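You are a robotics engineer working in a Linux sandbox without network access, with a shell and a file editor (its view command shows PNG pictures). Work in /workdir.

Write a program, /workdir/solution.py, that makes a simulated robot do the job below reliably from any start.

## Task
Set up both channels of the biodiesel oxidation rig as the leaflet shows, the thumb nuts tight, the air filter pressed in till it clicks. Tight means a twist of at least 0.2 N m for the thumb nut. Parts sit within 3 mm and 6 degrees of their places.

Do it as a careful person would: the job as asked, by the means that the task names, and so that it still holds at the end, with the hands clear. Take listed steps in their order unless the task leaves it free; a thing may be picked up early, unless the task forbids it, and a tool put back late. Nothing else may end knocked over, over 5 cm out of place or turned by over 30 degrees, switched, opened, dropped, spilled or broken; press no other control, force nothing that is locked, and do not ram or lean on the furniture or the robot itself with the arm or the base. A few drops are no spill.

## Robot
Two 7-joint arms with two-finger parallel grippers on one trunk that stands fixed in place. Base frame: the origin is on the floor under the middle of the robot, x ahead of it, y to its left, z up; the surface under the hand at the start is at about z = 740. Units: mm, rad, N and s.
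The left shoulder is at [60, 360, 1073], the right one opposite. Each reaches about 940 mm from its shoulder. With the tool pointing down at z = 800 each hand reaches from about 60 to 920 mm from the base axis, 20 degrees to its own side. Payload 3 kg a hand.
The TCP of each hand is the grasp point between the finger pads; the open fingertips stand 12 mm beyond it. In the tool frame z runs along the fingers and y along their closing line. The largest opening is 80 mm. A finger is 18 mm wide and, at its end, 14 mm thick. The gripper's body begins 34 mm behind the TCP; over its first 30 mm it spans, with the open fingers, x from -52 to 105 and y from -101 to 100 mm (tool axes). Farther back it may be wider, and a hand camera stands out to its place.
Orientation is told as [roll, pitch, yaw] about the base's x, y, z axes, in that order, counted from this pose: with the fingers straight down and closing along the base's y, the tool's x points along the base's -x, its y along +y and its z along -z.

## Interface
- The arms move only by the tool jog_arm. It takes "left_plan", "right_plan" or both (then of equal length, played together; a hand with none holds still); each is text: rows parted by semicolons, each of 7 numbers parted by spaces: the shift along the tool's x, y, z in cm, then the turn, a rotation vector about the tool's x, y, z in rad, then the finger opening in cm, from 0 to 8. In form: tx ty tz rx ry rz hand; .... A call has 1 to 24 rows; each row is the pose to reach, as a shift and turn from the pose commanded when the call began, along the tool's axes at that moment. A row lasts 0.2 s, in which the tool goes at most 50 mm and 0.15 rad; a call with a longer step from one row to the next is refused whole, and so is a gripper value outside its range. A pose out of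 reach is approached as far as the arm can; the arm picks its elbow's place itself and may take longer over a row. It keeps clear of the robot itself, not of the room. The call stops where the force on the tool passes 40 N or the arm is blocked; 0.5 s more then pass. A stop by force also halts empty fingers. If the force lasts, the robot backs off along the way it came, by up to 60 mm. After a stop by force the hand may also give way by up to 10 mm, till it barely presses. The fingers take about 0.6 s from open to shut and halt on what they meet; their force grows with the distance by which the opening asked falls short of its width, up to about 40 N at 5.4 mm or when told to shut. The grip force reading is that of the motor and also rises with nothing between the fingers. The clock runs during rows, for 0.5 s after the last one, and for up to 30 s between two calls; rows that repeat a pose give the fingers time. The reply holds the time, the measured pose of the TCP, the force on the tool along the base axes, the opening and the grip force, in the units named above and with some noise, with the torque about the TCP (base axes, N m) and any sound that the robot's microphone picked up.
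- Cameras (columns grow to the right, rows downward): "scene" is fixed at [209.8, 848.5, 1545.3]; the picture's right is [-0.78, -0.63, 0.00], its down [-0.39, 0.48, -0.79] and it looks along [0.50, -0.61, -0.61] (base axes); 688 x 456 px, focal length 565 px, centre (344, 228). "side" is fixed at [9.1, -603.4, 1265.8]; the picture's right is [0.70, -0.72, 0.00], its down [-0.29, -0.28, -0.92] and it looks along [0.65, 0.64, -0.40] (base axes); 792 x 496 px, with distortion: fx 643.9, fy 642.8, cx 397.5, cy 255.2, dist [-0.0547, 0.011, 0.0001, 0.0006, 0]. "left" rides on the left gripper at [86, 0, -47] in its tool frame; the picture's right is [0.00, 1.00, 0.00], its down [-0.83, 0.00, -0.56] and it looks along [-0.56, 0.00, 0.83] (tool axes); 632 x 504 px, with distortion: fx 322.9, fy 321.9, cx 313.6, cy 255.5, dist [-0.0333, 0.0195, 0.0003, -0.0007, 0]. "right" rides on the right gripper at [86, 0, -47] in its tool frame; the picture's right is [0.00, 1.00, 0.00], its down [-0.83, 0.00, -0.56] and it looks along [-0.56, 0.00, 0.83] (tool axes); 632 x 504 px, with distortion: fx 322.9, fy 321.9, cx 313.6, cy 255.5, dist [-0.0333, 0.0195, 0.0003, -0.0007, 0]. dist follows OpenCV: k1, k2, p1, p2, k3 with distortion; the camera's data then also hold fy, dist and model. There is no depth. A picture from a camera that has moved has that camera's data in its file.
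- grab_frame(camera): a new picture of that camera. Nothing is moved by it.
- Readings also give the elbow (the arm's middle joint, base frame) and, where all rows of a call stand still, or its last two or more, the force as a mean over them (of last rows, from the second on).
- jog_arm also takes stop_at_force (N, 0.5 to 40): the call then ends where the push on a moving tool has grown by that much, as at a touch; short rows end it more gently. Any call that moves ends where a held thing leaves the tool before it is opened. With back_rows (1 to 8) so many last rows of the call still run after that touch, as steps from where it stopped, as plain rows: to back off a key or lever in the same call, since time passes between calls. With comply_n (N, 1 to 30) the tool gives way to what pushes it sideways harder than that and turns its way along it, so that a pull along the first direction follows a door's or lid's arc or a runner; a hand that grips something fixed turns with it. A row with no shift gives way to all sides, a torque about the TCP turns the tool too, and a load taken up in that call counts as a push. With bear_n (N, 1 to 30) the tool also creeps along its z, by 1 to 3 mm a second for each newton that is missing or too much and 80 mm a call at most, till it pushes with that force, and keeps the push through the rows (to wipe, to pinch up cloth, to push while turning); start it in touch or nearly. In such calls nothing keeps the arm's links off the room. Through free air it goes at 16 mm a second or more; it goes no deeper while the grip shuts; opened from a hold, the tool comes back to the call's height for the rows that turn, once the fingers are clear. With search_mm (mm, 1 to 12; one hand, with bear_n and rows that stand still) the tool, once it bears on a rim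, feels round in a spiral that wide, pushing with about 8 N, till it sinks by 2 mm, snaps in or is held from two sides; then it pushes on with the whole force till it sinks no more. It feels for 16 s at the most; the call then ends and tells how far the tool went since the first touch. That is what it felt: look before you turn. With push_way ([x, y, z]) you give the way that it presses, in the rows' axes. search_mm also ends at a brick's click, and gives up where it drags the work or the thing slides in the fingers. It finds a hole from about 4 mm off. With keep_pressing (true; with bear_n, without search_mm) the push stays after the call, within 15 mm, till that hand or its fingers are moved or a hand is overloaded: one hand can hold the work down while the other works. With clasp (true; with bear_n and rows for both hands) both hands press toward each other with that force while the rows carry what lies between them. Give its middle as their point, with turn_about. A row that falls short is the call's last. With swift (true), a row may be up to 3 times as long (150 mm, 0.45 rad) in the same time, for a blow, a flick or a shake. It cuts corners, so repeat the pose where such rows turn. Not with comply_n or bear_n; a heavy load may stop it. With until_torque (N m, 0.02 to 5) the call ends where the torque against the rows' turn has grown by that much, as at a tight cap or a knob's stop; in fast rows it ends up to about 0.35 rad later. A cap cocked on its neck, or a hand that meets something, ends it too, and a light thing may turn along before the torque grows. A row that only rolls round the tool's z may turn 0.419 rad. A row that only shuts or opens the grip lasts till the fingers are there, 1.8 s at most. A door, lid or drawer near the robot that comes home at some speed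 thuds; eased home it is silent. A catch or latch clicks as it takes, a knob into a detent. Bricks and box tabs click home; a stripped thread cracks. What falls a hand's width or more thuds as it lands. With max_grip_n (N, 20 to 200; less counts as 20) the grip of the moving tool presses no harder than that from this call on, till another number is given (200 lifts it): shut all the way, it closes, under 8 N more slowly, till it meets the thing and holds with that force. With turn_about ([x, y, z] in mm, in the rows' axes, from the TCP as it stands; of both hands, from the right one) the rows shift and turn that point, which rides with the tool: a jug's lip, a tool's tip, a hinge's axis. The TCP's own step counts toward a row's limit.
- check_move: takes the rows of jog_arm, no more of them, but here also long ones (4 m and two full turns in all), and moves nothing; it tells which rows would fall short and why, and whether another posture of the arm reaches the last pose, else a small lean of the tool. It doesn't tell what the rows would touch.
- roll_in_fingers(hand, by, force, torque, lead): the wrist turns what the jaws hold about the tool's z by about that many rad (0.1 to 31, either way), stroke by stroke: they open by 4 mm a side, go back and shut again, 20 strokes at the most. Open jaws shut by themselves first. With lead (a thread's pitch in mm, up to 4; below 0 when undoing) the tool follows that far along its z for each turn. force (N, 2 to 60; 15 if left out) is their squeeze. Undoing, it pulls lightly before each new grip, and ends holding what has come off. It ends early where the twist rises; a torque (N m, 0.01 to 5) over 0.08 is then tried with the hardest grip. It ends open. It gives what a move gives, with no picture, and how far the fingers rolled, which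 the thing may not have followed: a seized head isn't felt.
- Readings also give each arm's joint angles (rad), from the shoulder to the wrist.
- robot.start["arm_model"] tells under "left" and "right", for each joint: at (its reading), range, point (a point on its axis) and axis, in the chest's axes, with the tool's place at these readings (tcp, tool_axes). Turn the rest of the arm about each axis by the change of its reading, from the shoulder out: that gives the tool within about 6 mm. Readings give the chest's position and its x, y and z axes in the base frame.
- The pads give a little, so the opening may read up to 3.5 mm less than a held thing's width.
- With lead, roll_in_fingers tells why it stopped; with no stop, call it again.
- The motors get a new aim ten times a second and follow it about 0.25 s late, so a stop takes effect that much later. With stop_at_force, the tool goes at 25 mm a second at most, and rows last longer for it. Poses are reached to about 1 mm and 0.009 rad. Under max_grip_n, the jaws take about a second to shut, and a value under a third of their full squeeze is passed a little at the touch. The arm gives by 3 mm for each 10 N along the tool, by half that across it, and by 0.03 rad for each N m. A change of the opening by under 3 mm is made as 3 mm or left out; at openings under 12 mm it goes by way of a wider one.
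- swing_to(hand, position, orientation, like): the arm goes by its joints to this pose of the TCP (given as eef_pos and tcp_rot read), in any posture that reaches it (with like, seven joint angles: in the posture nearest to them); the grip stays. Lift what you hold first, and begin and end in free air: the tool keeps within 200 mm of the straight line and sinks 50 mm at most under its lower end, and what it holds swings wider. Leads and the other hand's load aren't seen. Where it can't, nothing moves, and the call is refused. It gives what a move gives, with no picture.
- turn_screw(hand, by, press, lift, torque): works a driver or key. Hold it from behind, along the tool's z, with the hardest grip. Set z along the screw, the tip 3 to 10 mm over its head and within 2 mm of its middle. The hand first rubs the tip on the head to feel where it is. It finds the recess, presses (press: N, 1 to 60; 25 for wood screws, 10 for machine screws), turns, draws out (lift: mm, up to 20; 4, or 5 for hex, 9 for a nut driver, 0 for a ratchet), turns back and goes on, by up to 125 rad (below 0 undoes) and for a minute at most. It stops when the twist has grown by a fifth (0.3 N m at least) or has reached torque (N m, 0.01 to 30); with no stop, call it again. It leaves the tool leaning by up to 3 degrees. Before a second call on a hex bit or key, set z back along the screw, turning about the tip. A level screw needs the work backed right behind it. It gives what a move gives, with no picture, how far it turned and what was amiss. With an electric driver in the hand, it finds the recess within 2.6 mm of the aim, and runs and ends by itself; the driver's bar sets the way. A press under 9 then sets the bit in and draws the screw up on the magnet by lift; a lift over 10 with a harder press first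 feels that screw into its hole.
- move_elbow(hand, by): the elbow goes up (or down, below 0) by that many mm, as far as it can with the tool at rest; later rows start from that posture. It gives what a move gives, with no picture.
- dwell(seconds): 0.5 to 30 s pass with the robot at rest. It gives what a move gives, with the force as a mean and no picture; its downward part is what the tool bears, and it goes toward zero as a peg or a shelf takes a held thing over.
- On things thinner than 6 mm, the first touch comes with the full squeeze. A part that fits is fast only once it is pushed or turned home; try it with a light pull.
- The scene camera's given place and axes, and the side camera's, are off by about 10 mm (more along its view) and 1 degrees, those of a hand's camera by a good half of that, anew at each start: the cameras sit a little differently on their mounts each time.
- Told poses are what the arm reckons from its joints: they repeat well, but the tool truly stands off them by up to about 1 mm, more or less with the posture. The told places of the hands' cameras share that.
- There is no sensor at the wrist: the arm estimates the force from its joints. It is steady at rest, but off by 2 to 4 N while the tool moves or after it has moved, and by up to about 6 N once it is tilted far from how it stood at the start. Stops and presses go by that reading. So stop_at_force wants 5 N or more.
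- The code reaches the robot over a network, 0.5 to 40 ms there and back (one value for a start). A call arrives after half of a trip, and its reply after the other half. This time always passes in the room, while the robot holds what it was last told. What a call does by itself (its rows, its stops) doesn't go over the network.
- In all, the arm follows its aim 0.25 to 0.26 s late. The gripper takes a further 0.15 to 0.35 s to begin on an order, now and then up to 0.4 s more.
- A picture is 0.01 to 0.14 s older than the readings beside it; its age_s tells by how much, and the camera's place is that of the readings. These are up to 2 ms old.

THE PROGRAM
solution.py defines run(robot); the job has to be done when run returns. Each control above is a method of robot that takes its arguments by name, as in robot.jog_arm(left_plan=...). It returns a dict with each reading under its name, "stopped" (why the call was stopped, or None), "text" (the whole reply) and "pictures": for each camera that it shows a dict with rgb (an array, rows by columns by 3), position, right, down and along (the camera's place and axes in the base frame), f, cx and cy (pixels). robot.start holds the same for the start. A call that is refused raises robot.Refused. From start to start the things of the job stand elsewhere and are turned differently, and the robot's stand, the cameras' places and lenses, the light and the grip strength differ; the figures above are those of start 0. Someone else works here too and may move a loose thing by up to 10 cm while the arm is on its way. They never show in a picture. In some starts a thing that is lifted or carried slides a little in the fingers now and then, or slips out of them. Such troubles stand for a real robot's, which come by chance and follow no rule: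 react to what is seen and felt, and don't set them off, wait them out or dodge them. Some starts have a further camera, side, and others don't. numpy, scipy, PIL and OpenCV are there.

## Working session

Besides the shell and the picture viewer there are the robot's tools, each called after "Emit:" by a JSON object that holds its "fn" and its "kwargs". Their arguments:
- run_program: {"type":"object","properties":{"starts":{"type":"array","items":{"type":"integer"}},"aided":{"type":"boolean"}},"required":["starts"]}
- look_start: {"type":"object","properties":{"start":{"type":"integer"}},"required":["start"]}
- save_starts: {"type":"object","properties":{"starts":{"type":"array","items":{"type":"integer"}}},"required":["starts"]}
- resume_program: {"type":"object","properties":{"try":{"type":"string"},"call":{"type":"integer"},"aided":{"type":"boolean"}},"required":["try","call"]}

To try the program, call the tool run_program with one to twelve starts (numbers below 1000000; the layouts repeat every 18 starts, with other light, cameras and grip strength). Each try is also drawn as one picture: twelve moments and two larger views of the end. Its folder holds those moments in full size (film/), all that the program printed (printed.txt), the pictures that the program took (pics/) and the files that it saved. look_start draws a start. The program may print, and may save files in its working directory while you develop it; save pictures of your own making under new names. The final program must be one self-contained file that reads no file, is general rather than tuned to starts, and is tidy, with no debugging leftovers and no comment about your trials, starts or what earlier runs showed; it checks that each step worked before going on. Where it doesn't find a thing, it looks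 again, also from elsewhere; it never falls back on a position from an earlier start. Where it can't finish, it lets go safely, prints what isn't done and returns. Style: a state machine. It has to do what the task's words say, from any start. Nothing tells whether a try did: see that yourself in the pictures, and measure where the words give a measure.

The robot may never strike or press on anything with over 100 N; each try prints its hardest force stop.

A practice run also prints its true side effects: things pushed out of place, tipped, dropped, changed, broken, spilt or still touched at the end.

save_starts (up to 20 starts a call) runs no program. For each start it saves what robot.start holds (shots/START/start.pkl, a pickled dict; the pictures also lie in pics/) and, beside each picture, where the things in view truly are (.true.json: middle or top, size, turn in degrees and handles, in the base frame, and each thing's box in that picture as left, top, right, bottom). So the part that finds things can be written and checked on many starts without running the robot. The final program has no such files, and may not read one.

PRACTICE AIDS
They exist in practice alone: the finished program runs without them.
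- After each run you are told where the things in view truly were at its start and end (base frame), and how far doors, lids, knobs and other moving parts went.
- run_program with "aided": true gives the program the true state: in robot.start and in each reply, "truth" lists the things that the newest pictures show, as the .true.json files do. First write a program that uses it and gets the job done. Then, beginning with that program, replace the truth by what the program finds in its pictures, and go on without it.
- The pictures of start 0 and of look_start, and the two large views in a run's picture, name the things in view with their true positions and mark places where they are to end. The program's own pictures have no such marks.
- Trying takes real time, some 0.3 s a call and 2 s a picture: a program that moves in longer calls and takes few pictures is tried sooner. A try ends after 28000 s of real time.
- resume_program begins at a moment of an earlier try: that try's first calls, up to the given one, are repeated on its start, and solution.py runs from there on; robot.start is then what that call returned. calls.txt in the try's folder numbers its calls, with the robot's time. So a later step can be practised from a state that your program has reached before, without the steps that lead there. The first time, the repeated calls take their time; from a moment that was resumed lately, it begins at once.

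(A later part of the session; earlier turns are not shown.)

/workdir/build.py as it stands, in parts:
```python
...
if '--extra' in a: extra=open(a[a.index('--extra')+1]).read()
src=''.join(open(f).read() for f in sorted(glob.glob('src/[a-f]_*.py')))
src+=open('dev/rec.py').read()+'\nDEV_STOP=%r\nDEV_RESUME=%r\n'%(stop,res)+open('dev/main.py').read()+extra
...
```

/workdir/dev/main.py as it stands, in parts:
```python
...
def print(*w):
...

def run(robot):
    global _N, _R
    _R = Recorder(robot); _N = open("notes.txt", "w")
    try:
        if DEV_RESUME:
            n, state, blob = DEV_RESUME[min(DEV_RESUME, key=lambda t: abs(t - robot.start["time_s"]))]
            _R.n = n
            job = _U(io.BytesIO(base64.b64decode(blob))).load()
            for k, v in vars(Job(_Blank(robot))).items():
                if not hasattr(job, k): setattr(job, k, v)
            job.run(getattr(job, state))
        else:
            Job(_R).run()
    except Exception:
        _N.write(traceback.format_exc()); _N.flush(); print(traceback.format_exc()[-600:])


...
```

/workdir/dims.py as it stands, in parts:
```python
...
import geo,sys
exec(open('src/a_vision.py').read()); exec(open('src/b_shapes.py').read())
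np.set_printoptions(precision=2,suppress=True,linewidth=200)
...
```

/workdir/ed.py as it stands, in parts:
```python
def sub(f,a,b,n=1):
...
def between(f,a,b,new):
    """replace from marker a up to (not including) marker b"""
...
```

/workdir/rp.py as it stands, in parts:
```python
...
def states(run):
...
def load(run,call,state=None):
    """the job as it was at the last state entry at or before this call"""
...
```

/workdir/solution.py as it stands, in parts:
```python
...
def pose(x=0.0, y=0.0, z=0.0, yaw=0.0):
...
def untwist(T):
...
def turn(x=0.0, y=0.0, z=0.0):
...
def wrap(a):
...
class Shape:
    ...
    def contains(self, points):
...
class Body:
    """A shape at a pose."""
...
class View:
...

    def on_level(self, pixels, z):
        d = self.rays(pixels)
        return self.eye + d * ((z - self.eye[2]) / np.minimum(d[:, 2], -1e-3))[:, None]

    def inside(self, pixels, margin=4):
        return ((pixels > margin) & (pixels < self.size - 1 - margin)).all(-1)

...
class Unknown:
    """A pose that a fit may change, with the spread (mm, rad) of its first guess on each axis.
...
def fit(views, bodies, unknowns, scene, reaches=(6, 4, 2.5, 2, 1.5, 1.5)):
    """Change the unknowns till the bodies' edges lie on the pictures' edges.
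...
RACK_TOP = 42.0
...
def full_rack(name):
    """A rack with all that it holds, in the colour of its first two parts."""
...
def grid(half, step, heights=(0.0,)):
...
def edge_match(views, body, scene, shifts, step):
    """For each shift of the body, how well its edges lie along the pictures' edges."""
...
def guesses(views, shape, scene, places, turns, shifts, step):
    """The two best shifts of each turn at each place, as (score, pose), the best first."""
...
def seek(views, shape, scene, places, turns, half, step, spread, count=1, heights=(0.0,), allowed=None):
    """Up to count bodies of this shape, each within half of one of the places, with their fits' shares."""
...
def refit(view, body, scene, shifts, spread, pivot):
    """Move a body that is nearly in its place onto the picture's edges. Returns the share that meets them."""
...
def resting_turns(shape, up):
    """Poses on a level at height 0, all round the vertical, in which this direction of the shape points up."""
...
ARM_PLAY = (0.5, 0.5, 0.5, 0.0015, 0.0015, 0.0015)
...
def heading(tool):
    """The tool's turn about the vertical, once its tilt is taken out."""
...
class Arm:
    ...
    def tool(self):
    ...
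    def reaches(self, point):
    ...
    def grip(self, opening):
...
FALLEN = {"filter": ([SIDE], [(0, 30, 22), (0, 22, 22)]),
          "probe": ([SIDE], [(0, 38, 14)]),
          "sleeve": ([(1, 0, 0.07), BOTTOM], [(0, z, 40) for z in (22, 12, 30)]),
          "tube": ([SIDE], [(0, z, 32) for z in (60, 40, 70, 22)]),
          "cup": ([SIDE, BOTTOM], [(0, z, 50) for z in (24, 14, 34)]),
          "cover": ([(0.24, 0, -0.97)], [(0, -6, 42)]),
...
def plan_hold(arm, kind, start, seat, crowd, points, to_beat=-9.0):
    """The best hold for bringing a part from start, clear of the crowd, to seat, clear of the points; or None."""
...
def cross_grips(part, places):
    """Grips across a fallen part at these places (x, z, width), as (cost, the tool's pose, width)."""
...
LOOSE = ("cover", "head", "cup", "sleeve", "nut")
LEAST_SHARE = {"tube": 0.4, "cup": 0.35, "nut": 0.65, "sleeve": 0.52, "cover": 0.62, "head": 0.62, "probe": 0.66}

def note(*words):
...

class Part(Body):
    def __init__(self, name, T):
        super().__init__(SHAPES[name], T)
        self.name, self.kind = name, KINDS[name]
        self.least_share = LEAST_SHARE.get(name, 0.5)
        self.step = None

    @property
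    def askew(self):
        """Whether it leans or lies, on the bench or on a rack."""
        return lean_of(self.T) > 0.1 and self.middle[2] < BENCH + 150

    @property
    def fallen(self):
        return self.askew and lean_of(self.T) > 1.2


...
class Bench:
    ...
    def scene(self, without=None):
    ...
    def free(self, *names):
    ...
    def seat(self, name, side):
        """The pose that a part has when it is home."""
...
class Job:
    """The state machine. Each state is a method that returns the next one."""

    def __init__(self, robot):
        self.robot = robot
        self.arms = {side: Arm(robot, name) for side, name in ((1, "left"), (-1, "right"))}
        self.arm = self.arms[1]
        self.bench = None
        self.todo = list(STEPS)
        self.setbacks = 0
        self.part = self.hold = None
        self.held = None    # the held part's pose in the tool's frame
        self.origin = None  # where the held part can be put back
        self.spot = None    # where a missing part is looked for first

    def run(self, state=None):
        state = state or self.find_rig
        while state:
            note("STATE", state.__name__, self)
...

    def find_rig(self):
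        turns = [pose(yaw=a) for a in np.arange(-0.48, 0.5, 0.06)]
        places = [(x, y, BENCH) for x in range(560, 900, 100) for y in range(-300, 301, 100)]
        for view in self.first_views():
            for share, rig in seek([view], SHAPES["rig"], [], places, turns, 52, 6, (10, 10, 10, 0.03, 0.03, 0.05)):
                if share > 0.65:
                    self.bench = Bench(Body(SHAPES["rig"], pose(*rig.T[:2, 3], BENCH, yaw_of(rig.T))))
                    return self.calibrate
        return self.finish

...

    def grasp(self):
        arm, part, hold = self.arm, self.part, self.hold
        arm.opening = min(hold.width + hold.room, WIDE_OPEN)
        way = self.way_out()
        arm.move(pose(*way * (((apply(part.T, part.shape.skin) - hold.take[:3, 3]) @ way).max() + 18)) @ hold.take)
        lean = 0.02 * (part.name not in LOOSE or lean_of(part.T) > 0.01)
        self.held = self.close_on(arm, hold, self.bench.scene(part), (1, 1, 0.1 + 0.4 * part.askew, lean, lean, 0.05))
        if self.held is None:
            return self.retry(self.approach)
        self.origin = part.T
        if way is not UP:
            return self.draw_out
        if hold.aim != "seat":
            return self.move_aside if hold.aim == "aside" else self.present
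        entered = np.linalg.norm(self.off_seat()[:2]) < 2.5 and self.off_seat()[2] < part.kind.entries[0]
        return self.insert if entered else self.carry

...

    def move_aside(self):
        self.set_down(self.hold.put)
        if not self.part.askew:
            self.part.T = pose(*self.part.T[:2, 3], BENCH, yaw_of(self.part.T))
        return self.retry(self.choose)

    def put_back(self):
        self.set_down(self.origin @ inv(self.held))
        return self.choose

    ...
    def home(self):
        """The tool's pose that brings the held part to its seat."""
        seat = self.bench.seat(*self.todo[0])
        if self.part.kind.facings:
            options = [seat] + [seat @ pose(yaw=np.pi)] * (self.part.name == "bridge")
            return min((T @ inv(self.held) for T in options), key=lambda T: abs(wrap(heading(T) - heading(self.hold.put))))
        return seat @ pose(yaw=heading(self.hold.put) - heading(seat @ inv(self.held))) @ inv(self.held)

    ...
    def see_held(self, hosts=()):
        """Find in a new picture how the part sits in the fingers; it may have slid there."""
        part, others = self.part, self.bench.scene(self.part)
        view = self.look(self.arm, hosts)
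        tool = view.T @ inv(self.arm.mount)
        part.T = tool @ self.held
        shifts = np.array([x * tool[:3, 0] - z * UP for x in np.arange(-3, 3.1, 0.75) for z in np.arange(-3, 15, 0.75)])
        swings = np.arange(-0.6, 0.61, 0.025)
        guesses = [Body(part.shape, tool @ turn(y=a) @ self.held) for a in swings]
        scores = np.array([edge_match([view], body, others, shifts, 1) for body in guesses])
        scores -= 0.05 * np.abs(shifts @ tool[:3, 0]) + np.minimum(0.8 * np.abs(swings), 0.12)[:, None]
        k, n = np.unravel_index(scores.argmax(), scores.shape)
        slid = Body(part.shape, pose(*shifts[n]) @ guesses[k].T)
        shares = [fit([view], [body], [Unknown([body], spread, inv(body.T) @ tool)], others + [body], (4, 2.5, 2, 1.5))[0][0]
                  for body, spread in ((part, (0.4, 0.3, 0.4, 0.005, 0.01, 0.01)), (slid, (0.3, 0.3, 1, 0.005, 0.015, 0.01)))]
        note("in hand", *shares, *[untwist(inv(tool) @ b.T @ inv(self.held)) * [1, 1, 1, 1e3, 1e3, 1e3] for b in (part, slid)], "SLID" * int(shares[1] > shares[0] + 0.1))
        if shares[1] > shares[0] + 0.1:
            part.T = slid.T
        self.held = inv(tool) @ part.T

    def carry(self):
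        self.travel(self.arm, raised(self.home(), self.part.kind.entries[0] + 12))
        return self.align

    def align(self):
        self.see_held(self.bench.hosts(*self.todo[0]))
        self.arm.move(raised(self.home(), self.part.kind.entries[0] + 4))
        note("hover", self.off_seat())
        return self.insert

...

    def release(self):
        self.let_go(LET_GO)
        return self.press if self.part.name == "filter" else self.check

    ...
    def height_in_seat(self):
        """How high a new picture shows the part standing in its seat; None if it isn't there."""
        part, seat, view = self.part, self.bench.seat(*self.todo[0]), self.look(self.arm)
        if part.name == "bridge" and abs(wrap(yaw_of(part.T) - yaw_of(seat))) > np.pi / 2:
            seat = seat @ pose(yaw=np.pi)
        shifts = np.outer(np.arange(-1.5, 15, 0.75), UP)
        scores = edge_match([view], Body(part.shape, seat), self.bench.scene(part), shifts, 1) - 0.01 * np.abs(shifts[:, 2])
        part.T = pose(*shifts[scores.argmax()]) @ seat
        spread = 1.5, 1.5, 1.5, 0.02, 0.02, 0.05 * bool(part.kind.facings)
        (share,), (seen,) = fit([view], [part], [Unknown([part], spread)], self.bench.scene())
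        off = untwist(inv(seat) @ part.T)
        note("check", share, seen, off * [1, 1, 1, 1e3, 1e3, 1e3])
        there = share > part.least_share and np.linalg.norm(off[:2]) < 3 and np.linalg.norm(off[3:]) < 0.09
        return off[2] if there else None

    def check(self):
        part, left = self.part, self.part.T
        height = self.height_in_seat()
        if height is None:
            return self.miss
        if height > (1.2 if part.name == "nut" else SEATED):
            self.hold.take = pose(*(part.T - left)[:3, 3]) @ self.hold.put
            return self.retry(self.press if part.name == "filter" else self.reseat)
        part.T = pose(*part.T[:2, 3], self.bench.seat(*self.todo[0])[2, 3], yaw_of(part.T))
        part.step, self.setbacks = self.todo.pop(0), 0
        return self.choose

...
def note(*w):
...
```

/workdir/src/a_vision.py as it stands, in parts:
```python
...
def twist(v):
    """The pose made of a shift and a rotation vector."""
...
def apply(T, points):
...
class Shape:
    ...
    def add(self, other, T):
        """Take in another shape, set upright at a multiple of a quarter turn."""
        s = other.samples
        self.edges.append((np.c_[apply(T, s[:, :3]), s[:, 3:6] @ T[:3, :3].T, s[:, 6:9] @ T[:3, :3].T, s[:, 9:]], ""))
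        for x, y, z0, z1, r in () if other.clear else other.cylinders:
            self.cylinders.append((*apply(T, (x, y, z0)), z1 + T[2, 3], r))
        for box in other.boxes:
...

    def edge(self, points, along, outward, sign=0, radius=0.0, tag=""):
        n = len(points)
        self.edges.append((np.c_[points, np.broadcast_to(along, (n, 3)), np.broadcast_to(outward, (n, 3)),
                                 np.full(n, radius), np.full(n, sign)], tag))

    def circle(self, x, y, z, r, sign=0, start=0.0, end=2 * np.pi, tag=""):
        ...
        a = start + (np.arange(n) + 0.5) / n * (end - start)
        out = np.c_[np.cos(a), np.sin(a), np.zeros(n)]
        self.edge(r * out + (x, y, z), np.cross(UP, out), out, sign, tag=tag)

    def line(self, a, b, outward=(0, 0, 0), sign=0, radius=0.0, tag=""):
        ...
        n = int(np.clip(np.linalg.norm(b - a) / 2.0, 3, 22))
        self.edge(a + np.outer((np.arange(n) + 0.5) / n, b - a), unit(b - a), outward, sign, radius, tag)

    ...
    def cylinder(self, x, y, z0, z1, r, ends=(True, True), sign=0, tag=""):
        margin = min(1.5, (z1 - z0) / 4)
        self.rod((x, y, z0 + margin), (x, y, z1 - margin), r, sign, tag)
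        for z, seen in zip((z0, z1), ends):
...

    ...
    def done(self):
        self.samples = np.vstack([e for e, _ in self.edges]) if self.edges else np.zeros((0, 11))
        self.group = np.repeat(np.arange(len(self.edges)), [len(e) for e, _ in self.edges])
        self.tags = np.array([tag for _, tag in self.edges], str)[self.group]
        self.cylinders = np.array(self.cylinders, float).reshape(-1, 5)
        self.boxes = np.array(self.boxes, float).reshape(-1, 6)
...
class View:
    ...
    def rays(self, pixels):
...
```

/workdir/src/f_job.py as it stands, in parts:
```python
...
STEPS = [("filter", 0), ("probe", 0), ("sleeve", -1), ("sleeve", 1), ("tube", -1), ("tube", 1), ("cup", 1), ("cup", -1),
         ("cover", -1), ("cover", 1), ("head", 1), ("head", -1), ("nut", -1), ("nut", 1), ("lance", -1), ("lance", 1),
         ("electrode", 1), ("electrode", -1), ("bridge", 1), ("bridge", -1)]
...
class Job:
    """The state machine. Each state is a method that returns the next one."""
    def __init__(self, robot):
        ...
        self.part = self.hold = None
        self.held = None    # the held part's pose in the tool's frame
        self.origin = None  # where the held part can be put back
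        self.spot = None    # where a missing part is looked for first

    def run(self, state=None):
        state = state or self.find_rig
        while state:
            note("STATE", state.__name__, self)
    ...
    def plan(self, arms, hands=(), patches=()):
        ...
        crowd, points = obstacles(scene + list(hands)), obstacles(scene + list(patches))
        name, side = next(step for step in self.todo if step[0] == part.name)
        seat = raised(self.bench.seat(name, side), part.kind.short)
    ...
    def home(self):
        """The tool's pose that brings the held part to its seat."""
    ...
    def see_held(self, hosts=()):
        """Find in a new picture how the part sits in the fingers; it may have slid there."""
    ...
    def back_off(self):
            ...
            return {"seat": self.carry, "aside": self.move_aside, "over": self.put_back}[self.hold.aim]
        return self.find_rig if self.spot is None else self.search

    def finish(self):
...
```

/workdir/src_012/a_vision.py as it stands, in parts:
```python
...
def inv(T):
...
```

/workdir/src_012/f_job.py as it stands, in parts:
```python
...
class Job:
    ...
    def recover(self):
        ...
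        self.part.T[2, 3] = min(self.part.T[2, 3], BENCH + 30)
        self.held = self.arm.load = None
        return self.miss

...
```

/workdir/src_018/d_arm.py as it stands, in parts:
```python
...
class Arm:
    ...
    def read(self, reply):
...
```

Emit:
{"fn": "resume_program", "kwargs": {"try": "019_start11", "call": 92}}

```text
start 11: the program ran to its end; ended at 208 s after 14 calls; force stops 0; side effects: none; picture: runs/023_start11/film.png
truly, at the start (base frame, mm): heat sleeve middle [674.0, 296.0, 769.0], turned -72.0 degrees; reaction tube middle [775.0, 407.0, 806.0], turned -90.0 degrees; measuring cup middle [591.0, 402.0, 775.0], turned -66.0 degrees; cup cover middle [587.0, 307.0, 752.0], turned -101.0 degrees; tube head middle [556.0, 149.0, 747.0], turned 91.0 degrees; air lance middle [780.0, 300.0, 817.0], turned 0.0 degrees; electrode middle [757.0, -160.0, 788.0], turned -90.0 degrees; vapour bridge middle [807.0, -190.0, 796.0], turned -90.0 degrees; heat sleeve middle [678.0, -156.0, 769.0], turned -106.0 degrees; reaction tube middle [775.0, 347.0, 806.0], turned -90.0 degrees; measuring cup middle [607.0, -321.0, 775.0], turned -74.0 degrees; cup cover middle [601.0, -186.0, 752.0], turned 81.0 degrees; tube head middle [562.0, -84.0, 747.0], turned -67.0 degrees; air lance middle [780.0, 258.0, 817.0], turned 0.0 degrees; electrode middle [757.0, -210.0, 788.0], turned -90.0 degrees; vapour bridge middle [807.0, -290.0, 796.0], turned -90.0 degrees
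truly, at the end (base frame, mm): heat sleeve middle [674.0, 296.0, 769.0], turned -72.0 degrees; reaction tube middle [775.0, 407.0, 806.0], turned -90.0 degrees; measuring cup middle [591.0, 402.0, 775.0], turned -66.0 degrees; cup cover middle [587.0, 307.0, 752.0], turned -101.0 degrees; tube head middle [556.0, 149.0, 747.0], turned 91.0 degrees; air lance middle [780.0, 300.0, 817.0], turned 0.0 degrees; electrode middle [757.0, -160.0, 788.0], turned -90.0 degrees; vapour bridge middle [807.0, -190.0, 796.0], turned -90.0 degrees; heat sleeve middle [678.0, -156.0, 769.0], turned -106.0 degrees; reaction tube middle [775.0, 347.0, 806.0], turned -90.0 degrees; measuring cup middle [607.0, -321.0, 775.0], turned -74.0 degrees; cup cover middle [601.0, -186.0, 752.0], turned 81.0 degrees; tube head middle [562.0, -84.0, 747.0], turned -67.0 degrees; air lance middle [780.0, 258.0, 817.0], turned 0.0 degrees; electrode middle [757.0, -210.0, 788.0], turned -90.0 degrees; vapour bridge middle [807.0, -290.0, 796.0], turned -90.0 degrees
Not done: the temperature probe
Not done: the heat sleeve of channel B
```

Emit:
{"fn": "resume_program", "kwargs": {"try": "019_start7", "call": 57}}

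```text
start 7: the program ran to its end; ended at 153 s after 13 calls; force stops 0; side effects: ox probe does not stay where it was left; picture: runs/024_start7/film.png
truly, at the start (base frame, mm): heat sleeve middle [662.0, 306.0, 769.0], turned -103.0 degrees; reaction tube middle [775.0, 407.0, 806.0], turned -90.0 degrees; measuring cup middle [570.0, 401.0, 775.0], turned -85.0 degrees; cup cover middle [578.0, 304.0, 752.0], turned -99.0 degrees; tube head middle [561.0, 166.0, 747.0], turned 109.0 degrees; air lance middle [780.0, 300.0, 817.0], turned 0.0 degrees; electrode middle [757.0, -160.0, 788.0], turned -90.0 degrees; vapour bridge middle [807.0, -190.0, 796.0], turned -90.0 degrees; heat sleeve middle [691.0, -188.0, 769.0], turned -116.0 degrees; reaction tube middle [775.0, 347.0, 806.0], turned -90.0 degrees; measuring cup middle [640.0, -299.0, 775.0], turned -114.0 degrees; cup cover middle [600.0, -186.0, 752.0], turned 106.0 degrees; tube head middle [564.0, -77.0, 747.0], turned -89.0 degrees; air lance middle [780.0, 258.0, 817.0], turned 0.0 degrees; electrode middle [757.0, -210.0, 788.0], turned -90.0 degrees; vapour bridge middle [807.0, -290.0, 796.0], turned -90.0 degrees
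truly, at the end (base frame, mm): heat sleeve middle [662.0, 306.0, 769.0], turned -103.0 degrees; reaction tube middle [775.0, 407.0, 806.0], turned -90.0 degrees; measuring cup middle [570.0, 401.0, 775.0], turned -85.0 degrees; cup cover middle [578.0, 304.0, 752.0], turned -99.0 degrees; tube head middle [561.0, 166.0, 747.0], turned 109.0 degrees; air lance middle [780.0, 300.0, 817.0], turned 0.0 degrees; electrode middle [757.0, -160.0, 788.0], turned -90.0 degrees; vapour bridge middle [807.0, -190.0, 796.0], turned -90.0 degrees; heat sleeve middle [691.0, -188.0, 769.0], turned -116.0 degrees; reaction tube middle [775.0, 347.0, 806.0], turned -90.0 degrees; measuring cup middle [640.0, -299.0, 775.0], turned -114.0 degrees; cup cover middle [600.0, -186.0, 752.0], turned 106.0 degrees; tube head middle [564.0, -77.0, 747.0], turned -89.0 degrees; air lance middle [780.0, 258.0, 817.0], turned 0.0 degrees; electrode middle [757.0, -210.0, 788.0], turned -90.0 degrees; vapour bridge middle [807.0, -290.0, 796.0], turned -90.0 degrees
Not done: the temperature probe
Not done: the heat sleeve of channel B
```

Emit:
{"fn": "resume_program", "kwargs": {"try": "019_start2", "call": 488}}

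```text
start 2: the program ran to its end; ended at 985 s after 22 calls; force stops 1, the hardest at 40 N; side effects: none; picture: runs/025_start2/film.png
truly, at the start (base frame, mm): heat sleeve middle [703.0, 276.0, 769.0], turned -101.0 degrees; reaction tube middle [775.0, 407.0, 806.0], turned -90.0 degrees; measuring cup middle [646.0, 418.0, 775.0], turned -111.0 degrees; cup cover middle [612.0, 293.0, 752.0], turned -89.0 degrees; tube head middle [557.0, 164.0, 747.0], turned 91.0 degrees; air lance middle [780.0, 300.0, 817.0], turned 0.0 degrees; electrode middle [757.0, -160.0, 788.0], turned -90.0 degrees; vapour bridge middle [807.0, -190.0, 796.0], turned -90.0 degrees; heat sleeve middle [696.0, -159.0, 769.0], turned -92.0 degrees; reaction tube middle [775.0, 347.0, 806.0], turned -90.0 degrees; measuring cup middle [673.0, -237.0, 775.0], turned -93.0 degrees; cup cover middle [592.0, -223.0, 752.0], turned 95.0 degrees; tube head middle [579.0, -71.0, 747.0], turned -60.0 degrees; air lance middle [780.0, 258.0, 817.0], turned 0.0 degrees; electrode middle [757.0, -210.0, 788.0], turned -90.0 degrees; vapour bridge middle [807.0, -290.0, 796.0], turned -90.0 degrees
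truly, at the end (base frame, mm): heat sleeve middle [725.0, 92.0, 779.0], turned 166.0 degrees; reaction tube middle [725.0, 92.0, 813.0], turned -156.0 degrees; measuring cup middle [726.0, 167.0, 830.0], turned 96.0 degrees; cup cover middle [726.0, 157.0, 870.0], turned -91.0 degrees; tube head middle [725.0, 105.0, 874.0], turned 90.0 degrees; air lance middle [750.0, 85.0, 850.0], turned -1.0 degrees; electrode middle [727.0, 177.0, 857.0], turned -72.0 degrees; vapour bridge middle [726.0, 128.0, 895.0], turned -91.0 degrees; heat sleeve middle [725.0, 8.0, 779.0], turned -48.0 degrees; reaction tube middle [726.0, 8.0, 813.0], turned -83.0 degrees; measuring cup middle [726.0, -67.0, 830.0], turned -110.0 degrees; cup cover middle [726.0, -56.0, 870.0], turned 91.0 degrees; tube head middle [725.0, -4.0, 874.0], turned -91.0 degrees; air lance middle [750.0, 15.0, 850.0], turned 0.0 degrees; electrode middle [725.0, -75.0, 857.0], turned -27.0 degrees; vapour bridge middle [726.0, -27.0, 895.0], turned -90.0 degrees
```

```bash
cd /workdir && cat runs/025_start2/notes.txt | grep -v " look " | cut -c1-200; grep -n "STOPPED=" runs/025_start2/log.txt | grep -v None; grep -v " look " runs/023_start11/notes.txt | head -20 | cut -c1-160;  grep -v " look " runs/024_start7/notes.txt | head -20 | cut -c1-160
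```

```text
 488 -- search
 494 search ['bridge'] [ 807.13 -291.27  797.8 ] 3
 494   try bridge 0.91 14.94 [ 834.16 -276.92  792.96] 0.11
 494   try bridge 0.37 2.60 [ 842.52 -281.58  777.41] 1.93
 494   try bridge 0.37 2.28 [ 836.41 -270.51  771.52] 0.22
 494 found bridge [ 834.16 -276.92  792.96] 0.11
=== [('bridge', -1)] call 494 t=927
 494 plan bridge right seat 7.68 [ 836.56 -277.97  816.51] 2.65 [726.06 -26.99 918.41] 1.58 0.08
 494 -- approach
 497 refit 0.86 111.00 [0. 0. 0.]
 497 located 0.86 [-0.46  0.13 -0.01  6.41 -1.19 -3.79]
 497 -- grasp
 499 down True [-0.28 -0.16  0.29 -0.   -0.01  0.  ]
 500 gap 12.10 [-2.1 -2.6  2. ]
 501 gripped [0.73] [77.] [-0.25  0.03  0.08 -3.3   6.79 -0.98] [ 0.39  0.46 -0.38]
 501 -- draw_out
 502 -- carry
 503 -- align
 504 in hand 0.73 0.75 [-0.02 -0.05 -0.06  0.96 -1.58 -2.39] [ 0.   -0.06 -0.09  1.01 -2.95 -2.34] 
 505 hover [-0.38 -0.45 18.31]
 505 -- insert
 506 lowered True [-0.38 -0.05 -0.29] [ 1.1 -1.3  1. ]
 506 -- release
 508 -- check
 509 check 0.88 83.00 [ 0.05  0.17 -0.48 -1.72 -0.58  0.46]
=== [] call 509 t=982
 509 -- finish
315:STOPPED=stopped in row 11 (right hand): the force on the tool changed by as much as was asked; the commanded pose now lies on the row's line, as far along as the tool got KEYS=["right joints allow a turn about the tool's z of", 'stops so far', 'stopped in row 11 (right hand)']
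  92 -- search
  98 search ['probe'] [ 757.95 -267.12  803.25] 3
  98   try probe 0.54 4.83 [ 756.17 -269.1   778.94] 0.24
  98   try probe 0.39 2.84 [ 759.16 -264.07  779.  ] 0.00
  98   try probe 0.38 3.18 [ 768.98 -267.18  788.76] 1.58
 104 search ['probe'] [ 765.87 -325.9   759.76] 3
 104   try probe 0.90 10.60 [ 758.18 -266.5   786.49] 1.06
 104   try probe 0.42 2.78 [ 760.97 -242.86  787.84] 1.55
 104   try probe 0.40 3.40 [ 756.13 -266.39  790.86] 1.51
 104 found probe [ 758.18 -266.5   786.49] 1.06
=== [('probe', 0)] call 104 t=188
 104 -- finish
PRINT Not done: the temperature probe
PRINT Not done: the heat sleeve of channel B
PRINT Not done: the heat sleeve of channel A
PRINT Not done: the reaction tube of channel B
PRINT Not done: the reaction tube of channel A
PRINT Not done: the measuring cup of channel A
PRINT Not done: the measuring cup of channel B
PRINT Not done: the cup cover of channel B
  57 -- search
  63 search ['probe'] [ 754.26 -265.77  803.25] 3
  63   try probe 0.50 4.30 [ 757.91 -267.71  779.1 ] 0.60
  63   try probe 0.40 3.16 [ 753.04 -264.87  779.08] 0.01
  63   try probe 0.39 3.20 [ 741.08 -251.98  806.74] 2.33
  69 search ['probe'] [ 761.4  -325.11  759.85] 3
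  69   try probe 0.88 8.60 [ 752.55 -264.18  786.05] 1.05
  69   try probe 0.43 3.72 [ 734.45 -245.41  788.83] 1.56
  69   try probe 0.34 2.54 [ 748.09 -239.55  788.63] 1.57
  69 found probe [ 752.55 -264.18  786.05] 1.05
=== [('probe', 0)] call 69 t=138
  69 -- finish
PRINT Not done: the temperature probe
PRINT Not done: the heat sleeve of channel B
PRINT Not done: the heat sleeve of channel A
PRINT Not done: the reaction tube of channel B
PRINT Not done: the reaction tube of channel A
PRINT Not done: the measuring cup of channel A
PRINT Not done: the measuring cup of channel B
PRINT Not done: the cup cover of channel B
```

```bash
cd /workdir && cp -r src src_025 && python3 - <<'E'
import re
from ed import *
for f in ('src/a_vision.py','src/b_shapes.py'):
    s=open(f).read()
    s=re.sub(r', tag="[^"]*"','',s); s=s.replace(', tag=tag','').replace(', radius, tag)',', radius)').replace(', r, sign, tag)',', r, sign)')
    open(f,'w').write(s)
sub('a','''self.edges.append((np.c_[apply(T, s[:, :3]), s[:, 3:6] @ T[:3, :3].T, s[:, 6:9] @ T[:3, :3].T, s[:, 9:]], ""))''',
 '''self.edges.append(np.c_[apply(T, s[:, :3]), s[:, 3:6] @ T[:3, :3].T, s[:, 6:9] @ T[:3, :3].T, s[:, 9:]])''')
sub('a','''        self.edges.append((np.c_[points, np.broadcast_to(along, (n, 3)), np.broadcast_to(outward, (n, 3)),
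                                 np.full(n, radius), np.full(n, sign)], tag))''','''        self.edges.append(np.c_[points, np.broadcast_to(along, (n, 3)), np.broadcast_to(outward, (n, 3)),
                                np.full(n, radius), np.full(n, sign)])''')
sub('a','''        self.samples = np.vstack([e for e, _ in self.edges]) if self.edges else np.zeros((0, 11))
        self.group = np.repeat(np.arange(len(self.edges)), [len(e) for e, _ in self.edges])
        self.tags = np.array([tag for _, tag in self.edges], str)[self.group]
''','''        self.samples = np.vstack(self.edges) if self.edges else np.zeros((0, 11))
''')
E
grep -n "tag\|\.group" src/*.py; python3 -c "import pyflakes" ; python3 -c "import pycodestyle"; python3 --version; grep -n "note(" src/*.py | grep -v "^\S* *note(" ; grep -n "# dev\|= \\\\$" src/*.py
```

```text
Python 3.13.15
src/a_vision.py:1:import sys  # dev
src/d_arm.py:78:        self.force = np.array(reply[self.name + "_force"])  # dev
src/f_job.py:186:        for share, body in sorted(found, key=lambda pair: -pair[0])[:3]:  # dev
src/f_job.py:302:        before = view.T  # dev
src/f_job.py:303:        shares, seen = \
src/f_job.py:454:                h = self.hold  # dev
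src/f_job.py:499:        shares, seen = \
src/f_job.py:642:        stopped = \
  File "<string>", line 1, in <module>
    import pyflakes
ModuleNotFoundError: No module named 'pyflakes'
Traceback (most recent call last):
  File "<string>", line 1, in <module>
    import pycodestyle
ModuleNotFoundError: No module named 'pycodestyle'
```

```bash
cd /workdir && python3 - <<'E'
from ed import *
sub('f','''name, side = next(step for step in self.todo if step[0] == part.name)''','''name, side = next(step for step in self.todo + STEPS if step[0] == part.name)''')
sub('f','''        return self.find_rig if self.spot is None else self.search
''','''        if self.spot is None:
            return self.find_rig
        return self.search if self.todo else self.finish
''')
sub('f','''        self.held = None
        if self.bench:''','''        self.held = self.arm.load = None
        if self.bench:''')
sub('f','''    def run(self, state=None):
        state = state or self.find_rig
''','''    def run(self, state=None):
        state = state or self.find_rig
''')
E
cat > head.txt <<'E'
"""Sets up both channels of the biodiesel oxidation rig, in the leaflet's order.

The hand cameras find the rig, the racks and the parts by laying their known outlines on the pictures'
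edges. A state machine (Job) then takes one part after another, carries it over its seat, looks how it
sits in the fingers, lowers it by feel and checks in a new picture that it is home. The filter is pressed
till it clicks and the nuts are turned till they take the twist. A part that has been moved, has slipped
or has fallen over is searched for and taken again.
"""

E
cat > tidy.py <<'E'
#!/usr/bin/env python3
"""src -> final.py without the development lines"""
import ast, glob, re
src=''.join(open(f).read() for f in sorted(glob.glob('src/[a-f]_*.py')))
L=src.split('\n'); drop=set()
def is_note(n):
    if not isinstance(n,ast.Expr): return False
    v=n.value.body if isinstance(n.value,ast.IfExp) else n.value
    return isinstance(v,ast.Call) and getattr(v.func,'id','')=='note'
for n in ast.walk(ast.parse(src)):
    if isinstance(n,ast.stmt):
        if is_note(n) or L[n.lineno-1].endswith('# dev'): drop|=set(range(n.lineno,n.end_lineno+1))
        if isinstance(n,ast.FunctionDef) and n.name=='note': drop|=set(range(n.lineno,n.end_lineno+3))
out='\n'.join(l for i,l in enumerate(L,1) if i not in drop and not re.fullmatch(r'\s*(shares, seen|stopped) = \\',l))
a='''    def run(self, state=None):
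        state = state or self.find_rig
'''
assert a in out
out=open('head.txt').read()+out.replace(a,'''    def run(self):
        state = self.find_rig
''')+'''

def run(robot):
    Job(robot).run()
'''
tree=ast.parse(out); open('final.py','w').write(out)
# unused things
used={n.id for n in ast.walk(tree) if isinstance(n,ast.Name) and isinstance(n.ctx,ast.Load)}|{n.attr for n in ast.walk(tree) if isinstance(n,ast.Attribute) and isinstance(n.ctx,ast.Load)}
for n in ast.walk(tree):
    if isinstance(n,(ast.FunctionDef,ast.ClassDef)) and n.name not in used and not n.name.startswith('__'): print('unused def',n.name)
    if isinstance(n,ast.Attribute) and isinstance(n.ctx,ast.Store) and n.attr not in used: print('unused attr',n.attr)
    if isinstance(n,ast.alias) and (n.asname or n.name) not in used: print('unused import',n.name)
    if isinstance(n,ast.FunctionDef):
        loads={m.id for m in ast.walk(n) if isinstance(m,ast.Name) and isinstance(m.ctx,ast.Load)}
        for v in {m.id for m in ast.walk(n) if isinstance(m,ast.Name) and isinstance(m.ctx,ast.Store)}|{m.arg for m in n.args.args}:
            if v not in loads and v not in('_','self'): print('unused local',n.name,v)
for n in tree.body:
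    if isinstance(n,ast.Assign):
        for m in ast.walk(n.targets[0]):
            if isinstance(m,ast.Name) and m.id not in used: print('unused const',m.id)
print(len(out.split('\n')),'lines; long:',[(i,len(l)) for i,l in enumerate(out.split('\n'),1) if len(l)>125]); assert 'note' not in out and 'dev' not in out
E
python3 tidy.py
```

```text
unused def on_level
unused local height_in_seat seen
2009 lines; long: [(148, 127), (765, 130), (1364, 135), (1375, 130), (1418, 126), (1678, 126), (1787, 131), (1852, 126)]
```

```bash
cd /workdir && awk 'length>120{print FILENAME":"FNR": "length": "$0}' src/*.py | grep -v "note(" | cut -c1-190
```

```text
src/a_vision.py:140: 127:         corners = np.vstack([self.samples[:, :3], self.boxes.reshape(-1, 3), np.c_[x - r, y - r, z0], np.c_[x + r, y + r, z1]])
src/a_vision.py:357: 125:         score = np.where(peak, np.sqrt(np.minimum(g[:, 1:-1], 3.0)), 0) * np.exp(-0.5 * (offsets[1:-1] / (0.8 * reach)) ** 2)
src/b_shapes.py:175: 123: SLOTS = {"glass rack": [("lance", pose(-23.5, -83.5, 5) @ turn(y=0.022)), ("lance", pose(-23.5, -41.5, 5) @ turn(y=0.022)),
src/c_finding.py:81: 123:     return any(np.linalg.norm((T - other)[:3, 3]) < 8 and np.linalg.norm((T - other)[:3, :3]) < by_turn for other in poses)
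src/c_finding.py:135: 130:     guessed = [guess for up in ups for guess in guesses(views, shape, scene, places, resting_turns(shape, up), grid(28, 4), step)]
src/d_arm.py:142: 123:             plan = "; ".join(" ".join("%.5f" % v for v in (*s[:3] / 10, *s[3:], self.opening / 10)) for s in steps[:count])
src/e_planning.py:254: 125:     for (cost, take, width), arm in product(sorted(cross_grips(part, FALLEN[part.name][1]), key=lambda grip: grip[0]), arms):
src/f_job.py:106: 135:         near = [other for other in self.scene() if np.linalg.norm(other.middle - body.middle) < other.shape.radius + body.shape.radius]
src/f_job.py:117: 130:         return part.name == "probe" and part.askew and any(rack.shape.contains(apply(inv(rack.T), tip))[0] for rack in self.racks)
src/f_job.py:130: 123:                 for share, found in seek(views, full_rack(name), self.scene(), places, turns, 30, 6, (6, 6, 0, 0, 0, 0.05),
src/f_job.py:161: 126:         tops = [apply(rack.T, (0, y, z)) for rack in self.racks for y in (-80, -27, 27, 80) for z in (RACK_TOP, RACK_TOP - 8)]
src/f_job.py:301: 121:         unknowns = [Unknown([view], ARM_PLAY)] + [Unknown([host], (0.5, 0.5, 0.2, 0.003, 0.003, 0.02)) for host in hosts]
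src/f_job.py:423: 122:             return any(arm.reaches(spot[:3, 3]) and plan_hold(arm, part.kind, spot, seat, points, points) for arm in able)
src/f_job.py:435: 126:             distances = {part: np.linalg.norm(part.middle - centre) for part in self.bench.free(*LOOSE) if part not in wanted}
src/f_job.py:552: 131:         if refit(view, part, scene + [part], shifts, (1.5, 1.5, 1.5, 0.02, 0.02, 0.02), hold.take[:3, 3]) > part.least_share - 0.1:
src/f_job.py:598: 123:             return min((T @ inv(self.held) for T in options), key=lambda T: abs(wrap(heading(T) - heading(self.hold.put))))
src/f_job.py:617: 125:         shares = [fit([view], [body], [Unknown([body], spread, inv(body.T) @ tool)], others + [body], (4, 2.5, 2, 1.5))[0][0]
src/f_job.py:618: 126:                   for body, spread in ((part, (0.4, 0.3, 0.4, 0.005, 0.01, 0.01)), (slid, (0.3, 0.3, 1, 0.005, 0.015, 0.01)))]
src/f_job.py:722: 124:         scores = edge_match([view], Body(part.shape, seat), self.bench.scene(part), shifts, 1) - 0.01 * np.abs(shifts[:, 2])
```

```bash
cd /workdir && python3 - <<'E'
from ed import *
between('a','    def on_level(self','    def inside(self','')
sub('a','''        corners = np.vstack([self.samples[:, :3], self.boxes.reshape(-1, 3), np.c_[x - r, y - r, z0], np.c_[x + r, y + r, z1]])
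''','''        corners = np.vstack([self.samples[:, :3], self.boxes.reshape(-1, 3),
                             np.c_[x - r, y - r, z0], np.c_[x + r, y + r, z1]])
''')
sub('a','''        score = np.where(peak, np.sqrt(np.minimum(g[:, 1:-1], 3.0)), 0) * np.exp(-0.5 * (offsets[1:-1] / (0.8 * reach)) ** 2)
''','''        nearness = np.exp(-0.5 * (offsets[1:-1] / (0.8 * reach)) ** 2)
        score = np.where(peak, np.sqrt(np.minimum(g[:, 1:-1], 3.0)), 0) * nearness
''')
sub('b','''SLOTS = {"glass rack": [("lance", pose(-23.5, -83.5, 5) @ turn(y=0.022)), ("lance", pose(-23.5, -41.5, 5) @ turn(y=0.022)),
''','''SLOTS = {"glass rack": [("lance", pose(-23.5, -83.5, 5) @ turn(y=0.022)),
                        ("lance", pose(-23.5, -41.5, 5) @ turn(y=0.022)),
''')
sub('c','''    return any(np.linalg.norm((T - other)[:3, 3]) < 8 and np.linalg.norm((T - other)[:3, :3]) < by_turn for other in poses)
''','''    return any(np.linalg.norm((T - other)[:3, 3]) < 8 and np.linalg.norm((T - other)[:3, :3]) < by_turn
               for other in poses)
''')
sub('c','''    guessed = [guess for up in ups for guess in guesses(views, shape, scene, places, resting_turns(shape, up), grid(28, 4), step)]
''','''    guessed = [guess for up in ups
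               for guess in guesses(views, shape, scene, places, resting_turns(shape, up), grid(28, 4), step)]
''')
sub('d','''            plan = "; ".join(" ".join("%.5f" % v for v in (*s[:3] / 10, *s[3:], self.opening / 10)) for s in steps[:count])
''','''            plan = "; ".join(" ".join("%.5f" % v for v in (*s[:3] / 10, *s[3:], self.opening / 10))
                             for s in steps[:count])
''')
sub('e','''    for (cost, take, width), arm in product(sorted(cross_grips(part, FALLEN[part.name][1]), key=lambda grip: grip[0]), arms):
''','''    options = sorted(cross_grips(part, FALLEN[part.name][1]), key=lambda grip: grip[0])
    for (cost, take, width), arm in product(options, arms):
''')
sub('f','''        near = [other for other in self.scene() if np.linalg.norm(other.middle - body.middle) < other.shape.radius + body.shape.radius]
''','''        near = [other for other in self.scene()
                if np.linalg.norm(other.middle - body.middle) < other.shape.radius + body.shape.radius]
''')
sub('f','''        return part.name == "probe" and part.askew and any(rack.shape.contains(apply(inv(rack.T), tip))[0] for rack in self.racks)
''','''        in_rack = any(rack.shape.contains(apply(inv(rack.T), tip))[0] for rack in self.racks)
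        return part.name == "probe" and part.askew and in_rack
''')
sub('f','''                for share, found in seek(views, full_rack(name), self.scene(), places, turns, 30, 6, (6, 6, 0, 0, 0, 0.05),
                                         allowed=self.is_vacant):
''','''                for share, found in seek(views, full_rack(name), self.scene(), places, turns, 30, 6,
                                         (6, 6, 0, 0, 0, 0.05), allowed=self.is_vacant):
''')
sub('f','''        tops = [apply(rack.T, (0, y, z)) for rack in self.racks for y in (-80, -27, 27, 80) for z in (RACK_TOP, RACK_TOP - 8)]
''','''        tops = [apply(rack.T, (0, y, z)) for rack in self.racks
                for y in (-80, -27, 27, 80) for z in (RACK_TOP, RACK_TOP - 8)]
''')
sub('f','''        unknowns = [Unknown([view], ARM_PLAY)] + [Unknown([host], (0.5, 0.5, 0.2, 0.003, 0.003, 0.02)) for host in hosts]
''','''        unknowns = [Unknown([view], ARM_PLAY)]
        unknowns += [Unknown([host], (0.5, 0.5, 0.2, 0.003, 0.003, 0.02)) for host in hosts]
''')
sub('f','''            return any(arm.reaches(spot[:3, 3]) and plan_hold(arm, part.kind, spot, seat, points, points) for arm in able)
''','''            return any(arm.reaches(spot[:3, 3]) and plan_hold(arm, part.kind, spot, seat, points, points)
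                       for arm in able)
''')
sub('f','''            distances = {part: np.linalg.norm(part.middle - centre) for part in self.bench.free(*LOOSE) if part not in wanted}
''','''            distances = {part: np.linalg.norm(part.middle - centre)
                         for part in self.bench.free(*LOOSE) if part not in wanted}
''')
sub('f','''        if refit(view, part, scene + [part], shifts, (1.5, 1.5, 1.5, 0.02, 0.02, 0.02), hold.take[:3, 3]) > part.least_share - 0.1:
''','''        share = refit(view, part, scene + [part], shifts, (1.5, 1.5, 1.5, 0.02, 0.02, 0.02), hold.take[:3, 3])
        if share > part.least_share - 0.1:
''')
sub('f','''            options = [seat] + [seat @ pose(yaw=np.pi)] * (self.part.name == "bridge")
            return min((T @ inv(self.held) for T in options), key=lambda T: abs(wrap(heading(T) - heading(self.hold.put))))
''','''            seats = [seat, seat @ pose(yaw=np.pi)] if self.part.name == "bridge" else [seat]
            tools = [T @ inv(self.held) for T in seats]
            return min(tools, key=lambda T: abs(wrap(heading(T) - heading(self.hold.put))))
''')
between('f','''        guesses = [Body(part.shape, tool @ turn(y=a) @ self.held) for a in swings]''','''        note("in hand"''','''        swung = [Body(part.shape, tool @ turn(y=a) @ self.held) for a in swings]
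        scores = np.array([edge_match([view], body, others, shifts, 1) for body in swung])
        scores -= 0.05 * np.abs(shifts @ tool[:3, 0]) + np.minimum(0.8 * np.abs(swings), 0.12)[:, None]
        k, n = np.unravel_index(scores.argmax(), scores.shape)
        slid = Body(part.shape, pose(*shifts[n]) @ swung[k].T)
        shares = []
        for body, spread in ((part, (0.4, 0.3, 0.4, 0.005, 0.01, 0.01)), (slid, (0.3, 0.3, 1, 0.005, 0.015, 0.01))):
            unknown = Unknown([body], spread, inv(body.T) @ tool)
            shares += list(fit([view], [body], [unknown], others + [body], (4, 2.5, 2, 1.5))[0])
''')
sub('f','''        scores = edge_match([view], Body(part.shape, seat), self.bench.scene(part), shifts, 1) - 0.01 * np.abs(shifts[:, 2])
        part.T = pose(*shifts[scores.argmax()]) @ seat
''','''        scores = edge_match([view], Body(part.shape, seat), self.bench.scene(part), shifts, 1)
        part.T = pose(*shifts[(scores - 0.01 * np.abs(shifts[:, 2])).argmax()]) @ seat
''')
sub('f','''        (share,), (seen,) = fit([view], [part], [Unknown([part], spread)], self.bench.scene())
        off = untwist(inv(seat) @ part.T)
        note("check", share, seen, off''','''        (share,), _ = fit([view], [part], [Unknown([part], spread)], self.bench.scene())
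        off = untwist(inv(seat) @ part.T)
        note("check", share, _[0], off''')
sub('f','''    """The state machine. Each state is a method that returns the next one."""
''','''    """The state machine. Each state is a method that returns the next one.

    Once:           find_rig > calibrate > search
    For each step:  choose > approach > grasp > carry > align > insert > release or tighten > check
    On the way:     press (the filter), move_aside (a neighbour), present > take_over (a fallen part),
                    draw_out (a leaning one), reseat, put_back
    After a mishap: recover or back_off > search
    At the end:     finish
    """
''')
sub('f','''    def find_rig(self):
''','''    def find_rig(self):
        """Find roughly where the rig stands."""
''')
sub('f','''    def grasp(self):
''','''    def grasp(self):
        """Come down on the part and take it, if the fingers stop at its width."""
''')
sub('f','''    def move_aside(self):
''','''    def move_aside(self):
        """Put the held part on the free spot that was planned for it."""
''')
sub('f','''    def put_back(self):
''','''    def put_back(self):
        """Put the held part down, to take it anew."""
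''')
sub('f','''    def carry(self):
''','''    def carry(self):
        """Bring the part over its seat."""
''')
sub('f','''    def align(self):
''','''    def align(self):
        """Line the part up with its seat, by a picture of both."""
''')
sub('f','''    def release(self):
''','''    def release(self):
        """Leave the part in its seat."""
''')
sub('f','''    def check(self):
''','''    def check(self):
        """Tick the step off only if a new picture shows the part at home."""
''')
sub('f','''class Part(Body):
''','''class Part(Body):
    """A part of the job; step is the step that it has fulfilled, if any."""

''')
sub('f','''LEAST_SHARE = {''','''# The share of a part's edges that has to meet a picture's edges for it to count as seen, if not a half.
LEAST_SHARE = {''')
E
python3 tidy.py; python3 build.py; cat ev.sh sum.sh
```

```text
unused def rays
2041 lines; long: []
#!/bin/bash
# ev.sh run.start : drops, finds, plans of trouble
grep -h -e DROP -e TOPPLE -e FLIP -e " found " -e " over " -e " aside " -e " gap 0" -e SETBACK -e BLOCKED -e "standing.*True" -e Traceback -e PRINT runs/${1/./_start}/notes.txt | sed -e 's/  */ /g' -e 's/\[ /[/g' | awk '/PRINT/{if(!p++)print $0; next} $1<=26{next} / plan /{print $1,$5,$3,$4,"m"$6; next} /taker/{print $1,"taker",$3; next} /found/{print $1,"found",$3,int(substr($4,2)),int($5),int($6),"l"$NF; next} /SETBACK/{if($4=="recover")print $1,"slip"; else if($4!="search"&&$4!="choose")print $1,$4; next} /standing/{print $1,"std",$3,substr($4,1,4); next} /DROP/{print $1,"DROP",$3,int($4);next} {print $1,$2,$3,$4}' | awk '{if($2=="slip"&&last~/DROP|FLIP/){last=$0;next} last=$0; print}' | tr '\n' ';' | cut -c1-${2:-1500}; echo
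#!/bin/bash
# sum.sh run : events
for d in runs/$1_start*; do echo "## $d: $(awk '/^===/{s=$2 $3} /SETBACK/{printf "%s%s@%s:%s ", (s!=p?s:""), "", $1, $4; p=s} /SLID/{printf "[slid %s@%s] ", s, $1}' $d/notes.txt | tr -d "[]'()" | cut -c1-600)"; done
```

```bash
cd /workdir && python3 - <<'E'
from ed import *
between('a','    def rays(self','    def inside(self','')
E
python3 tidy.py; python3 build.py; python3 - <<'E'
exec(open('/workdir/rp.py').read())
VERB=True
job=load('025.2',503,'align') if False else None
job=load('015.15',60); print(job.state_name)
S=states('015_start15'); n=[s[0] for s in S if s[1]=='align'][3]; job=load('015.15',n,'align'); job.see_held()
n=[s[0] for s in S if s[1]=='check'][3]; job=load('015.15',n,'check'); print(job.check().__name__)
E
```

```text
2036 lines; long: []
release
look [ 0.23  0.55 -0.15 -0.25 -0.14 -0.03] [0.86 0.   0.63] [360.   0.  31.]
in hand 0.79 0.79 [ 0.14 -0.04  0.05  0.24 -1.15 -0.03] [ 0.07 -0.05  0.11  0.36 -1.51 -0.03] 
look [-0.02  0.42  0.05 -0.31 -0.48  0.13] [0.82 0.   0.72] [353.   0.  25.]
check 0.96 85.00 [-0.13  0.27  0.25 -6.29 -3.7   0.01]
choose
```

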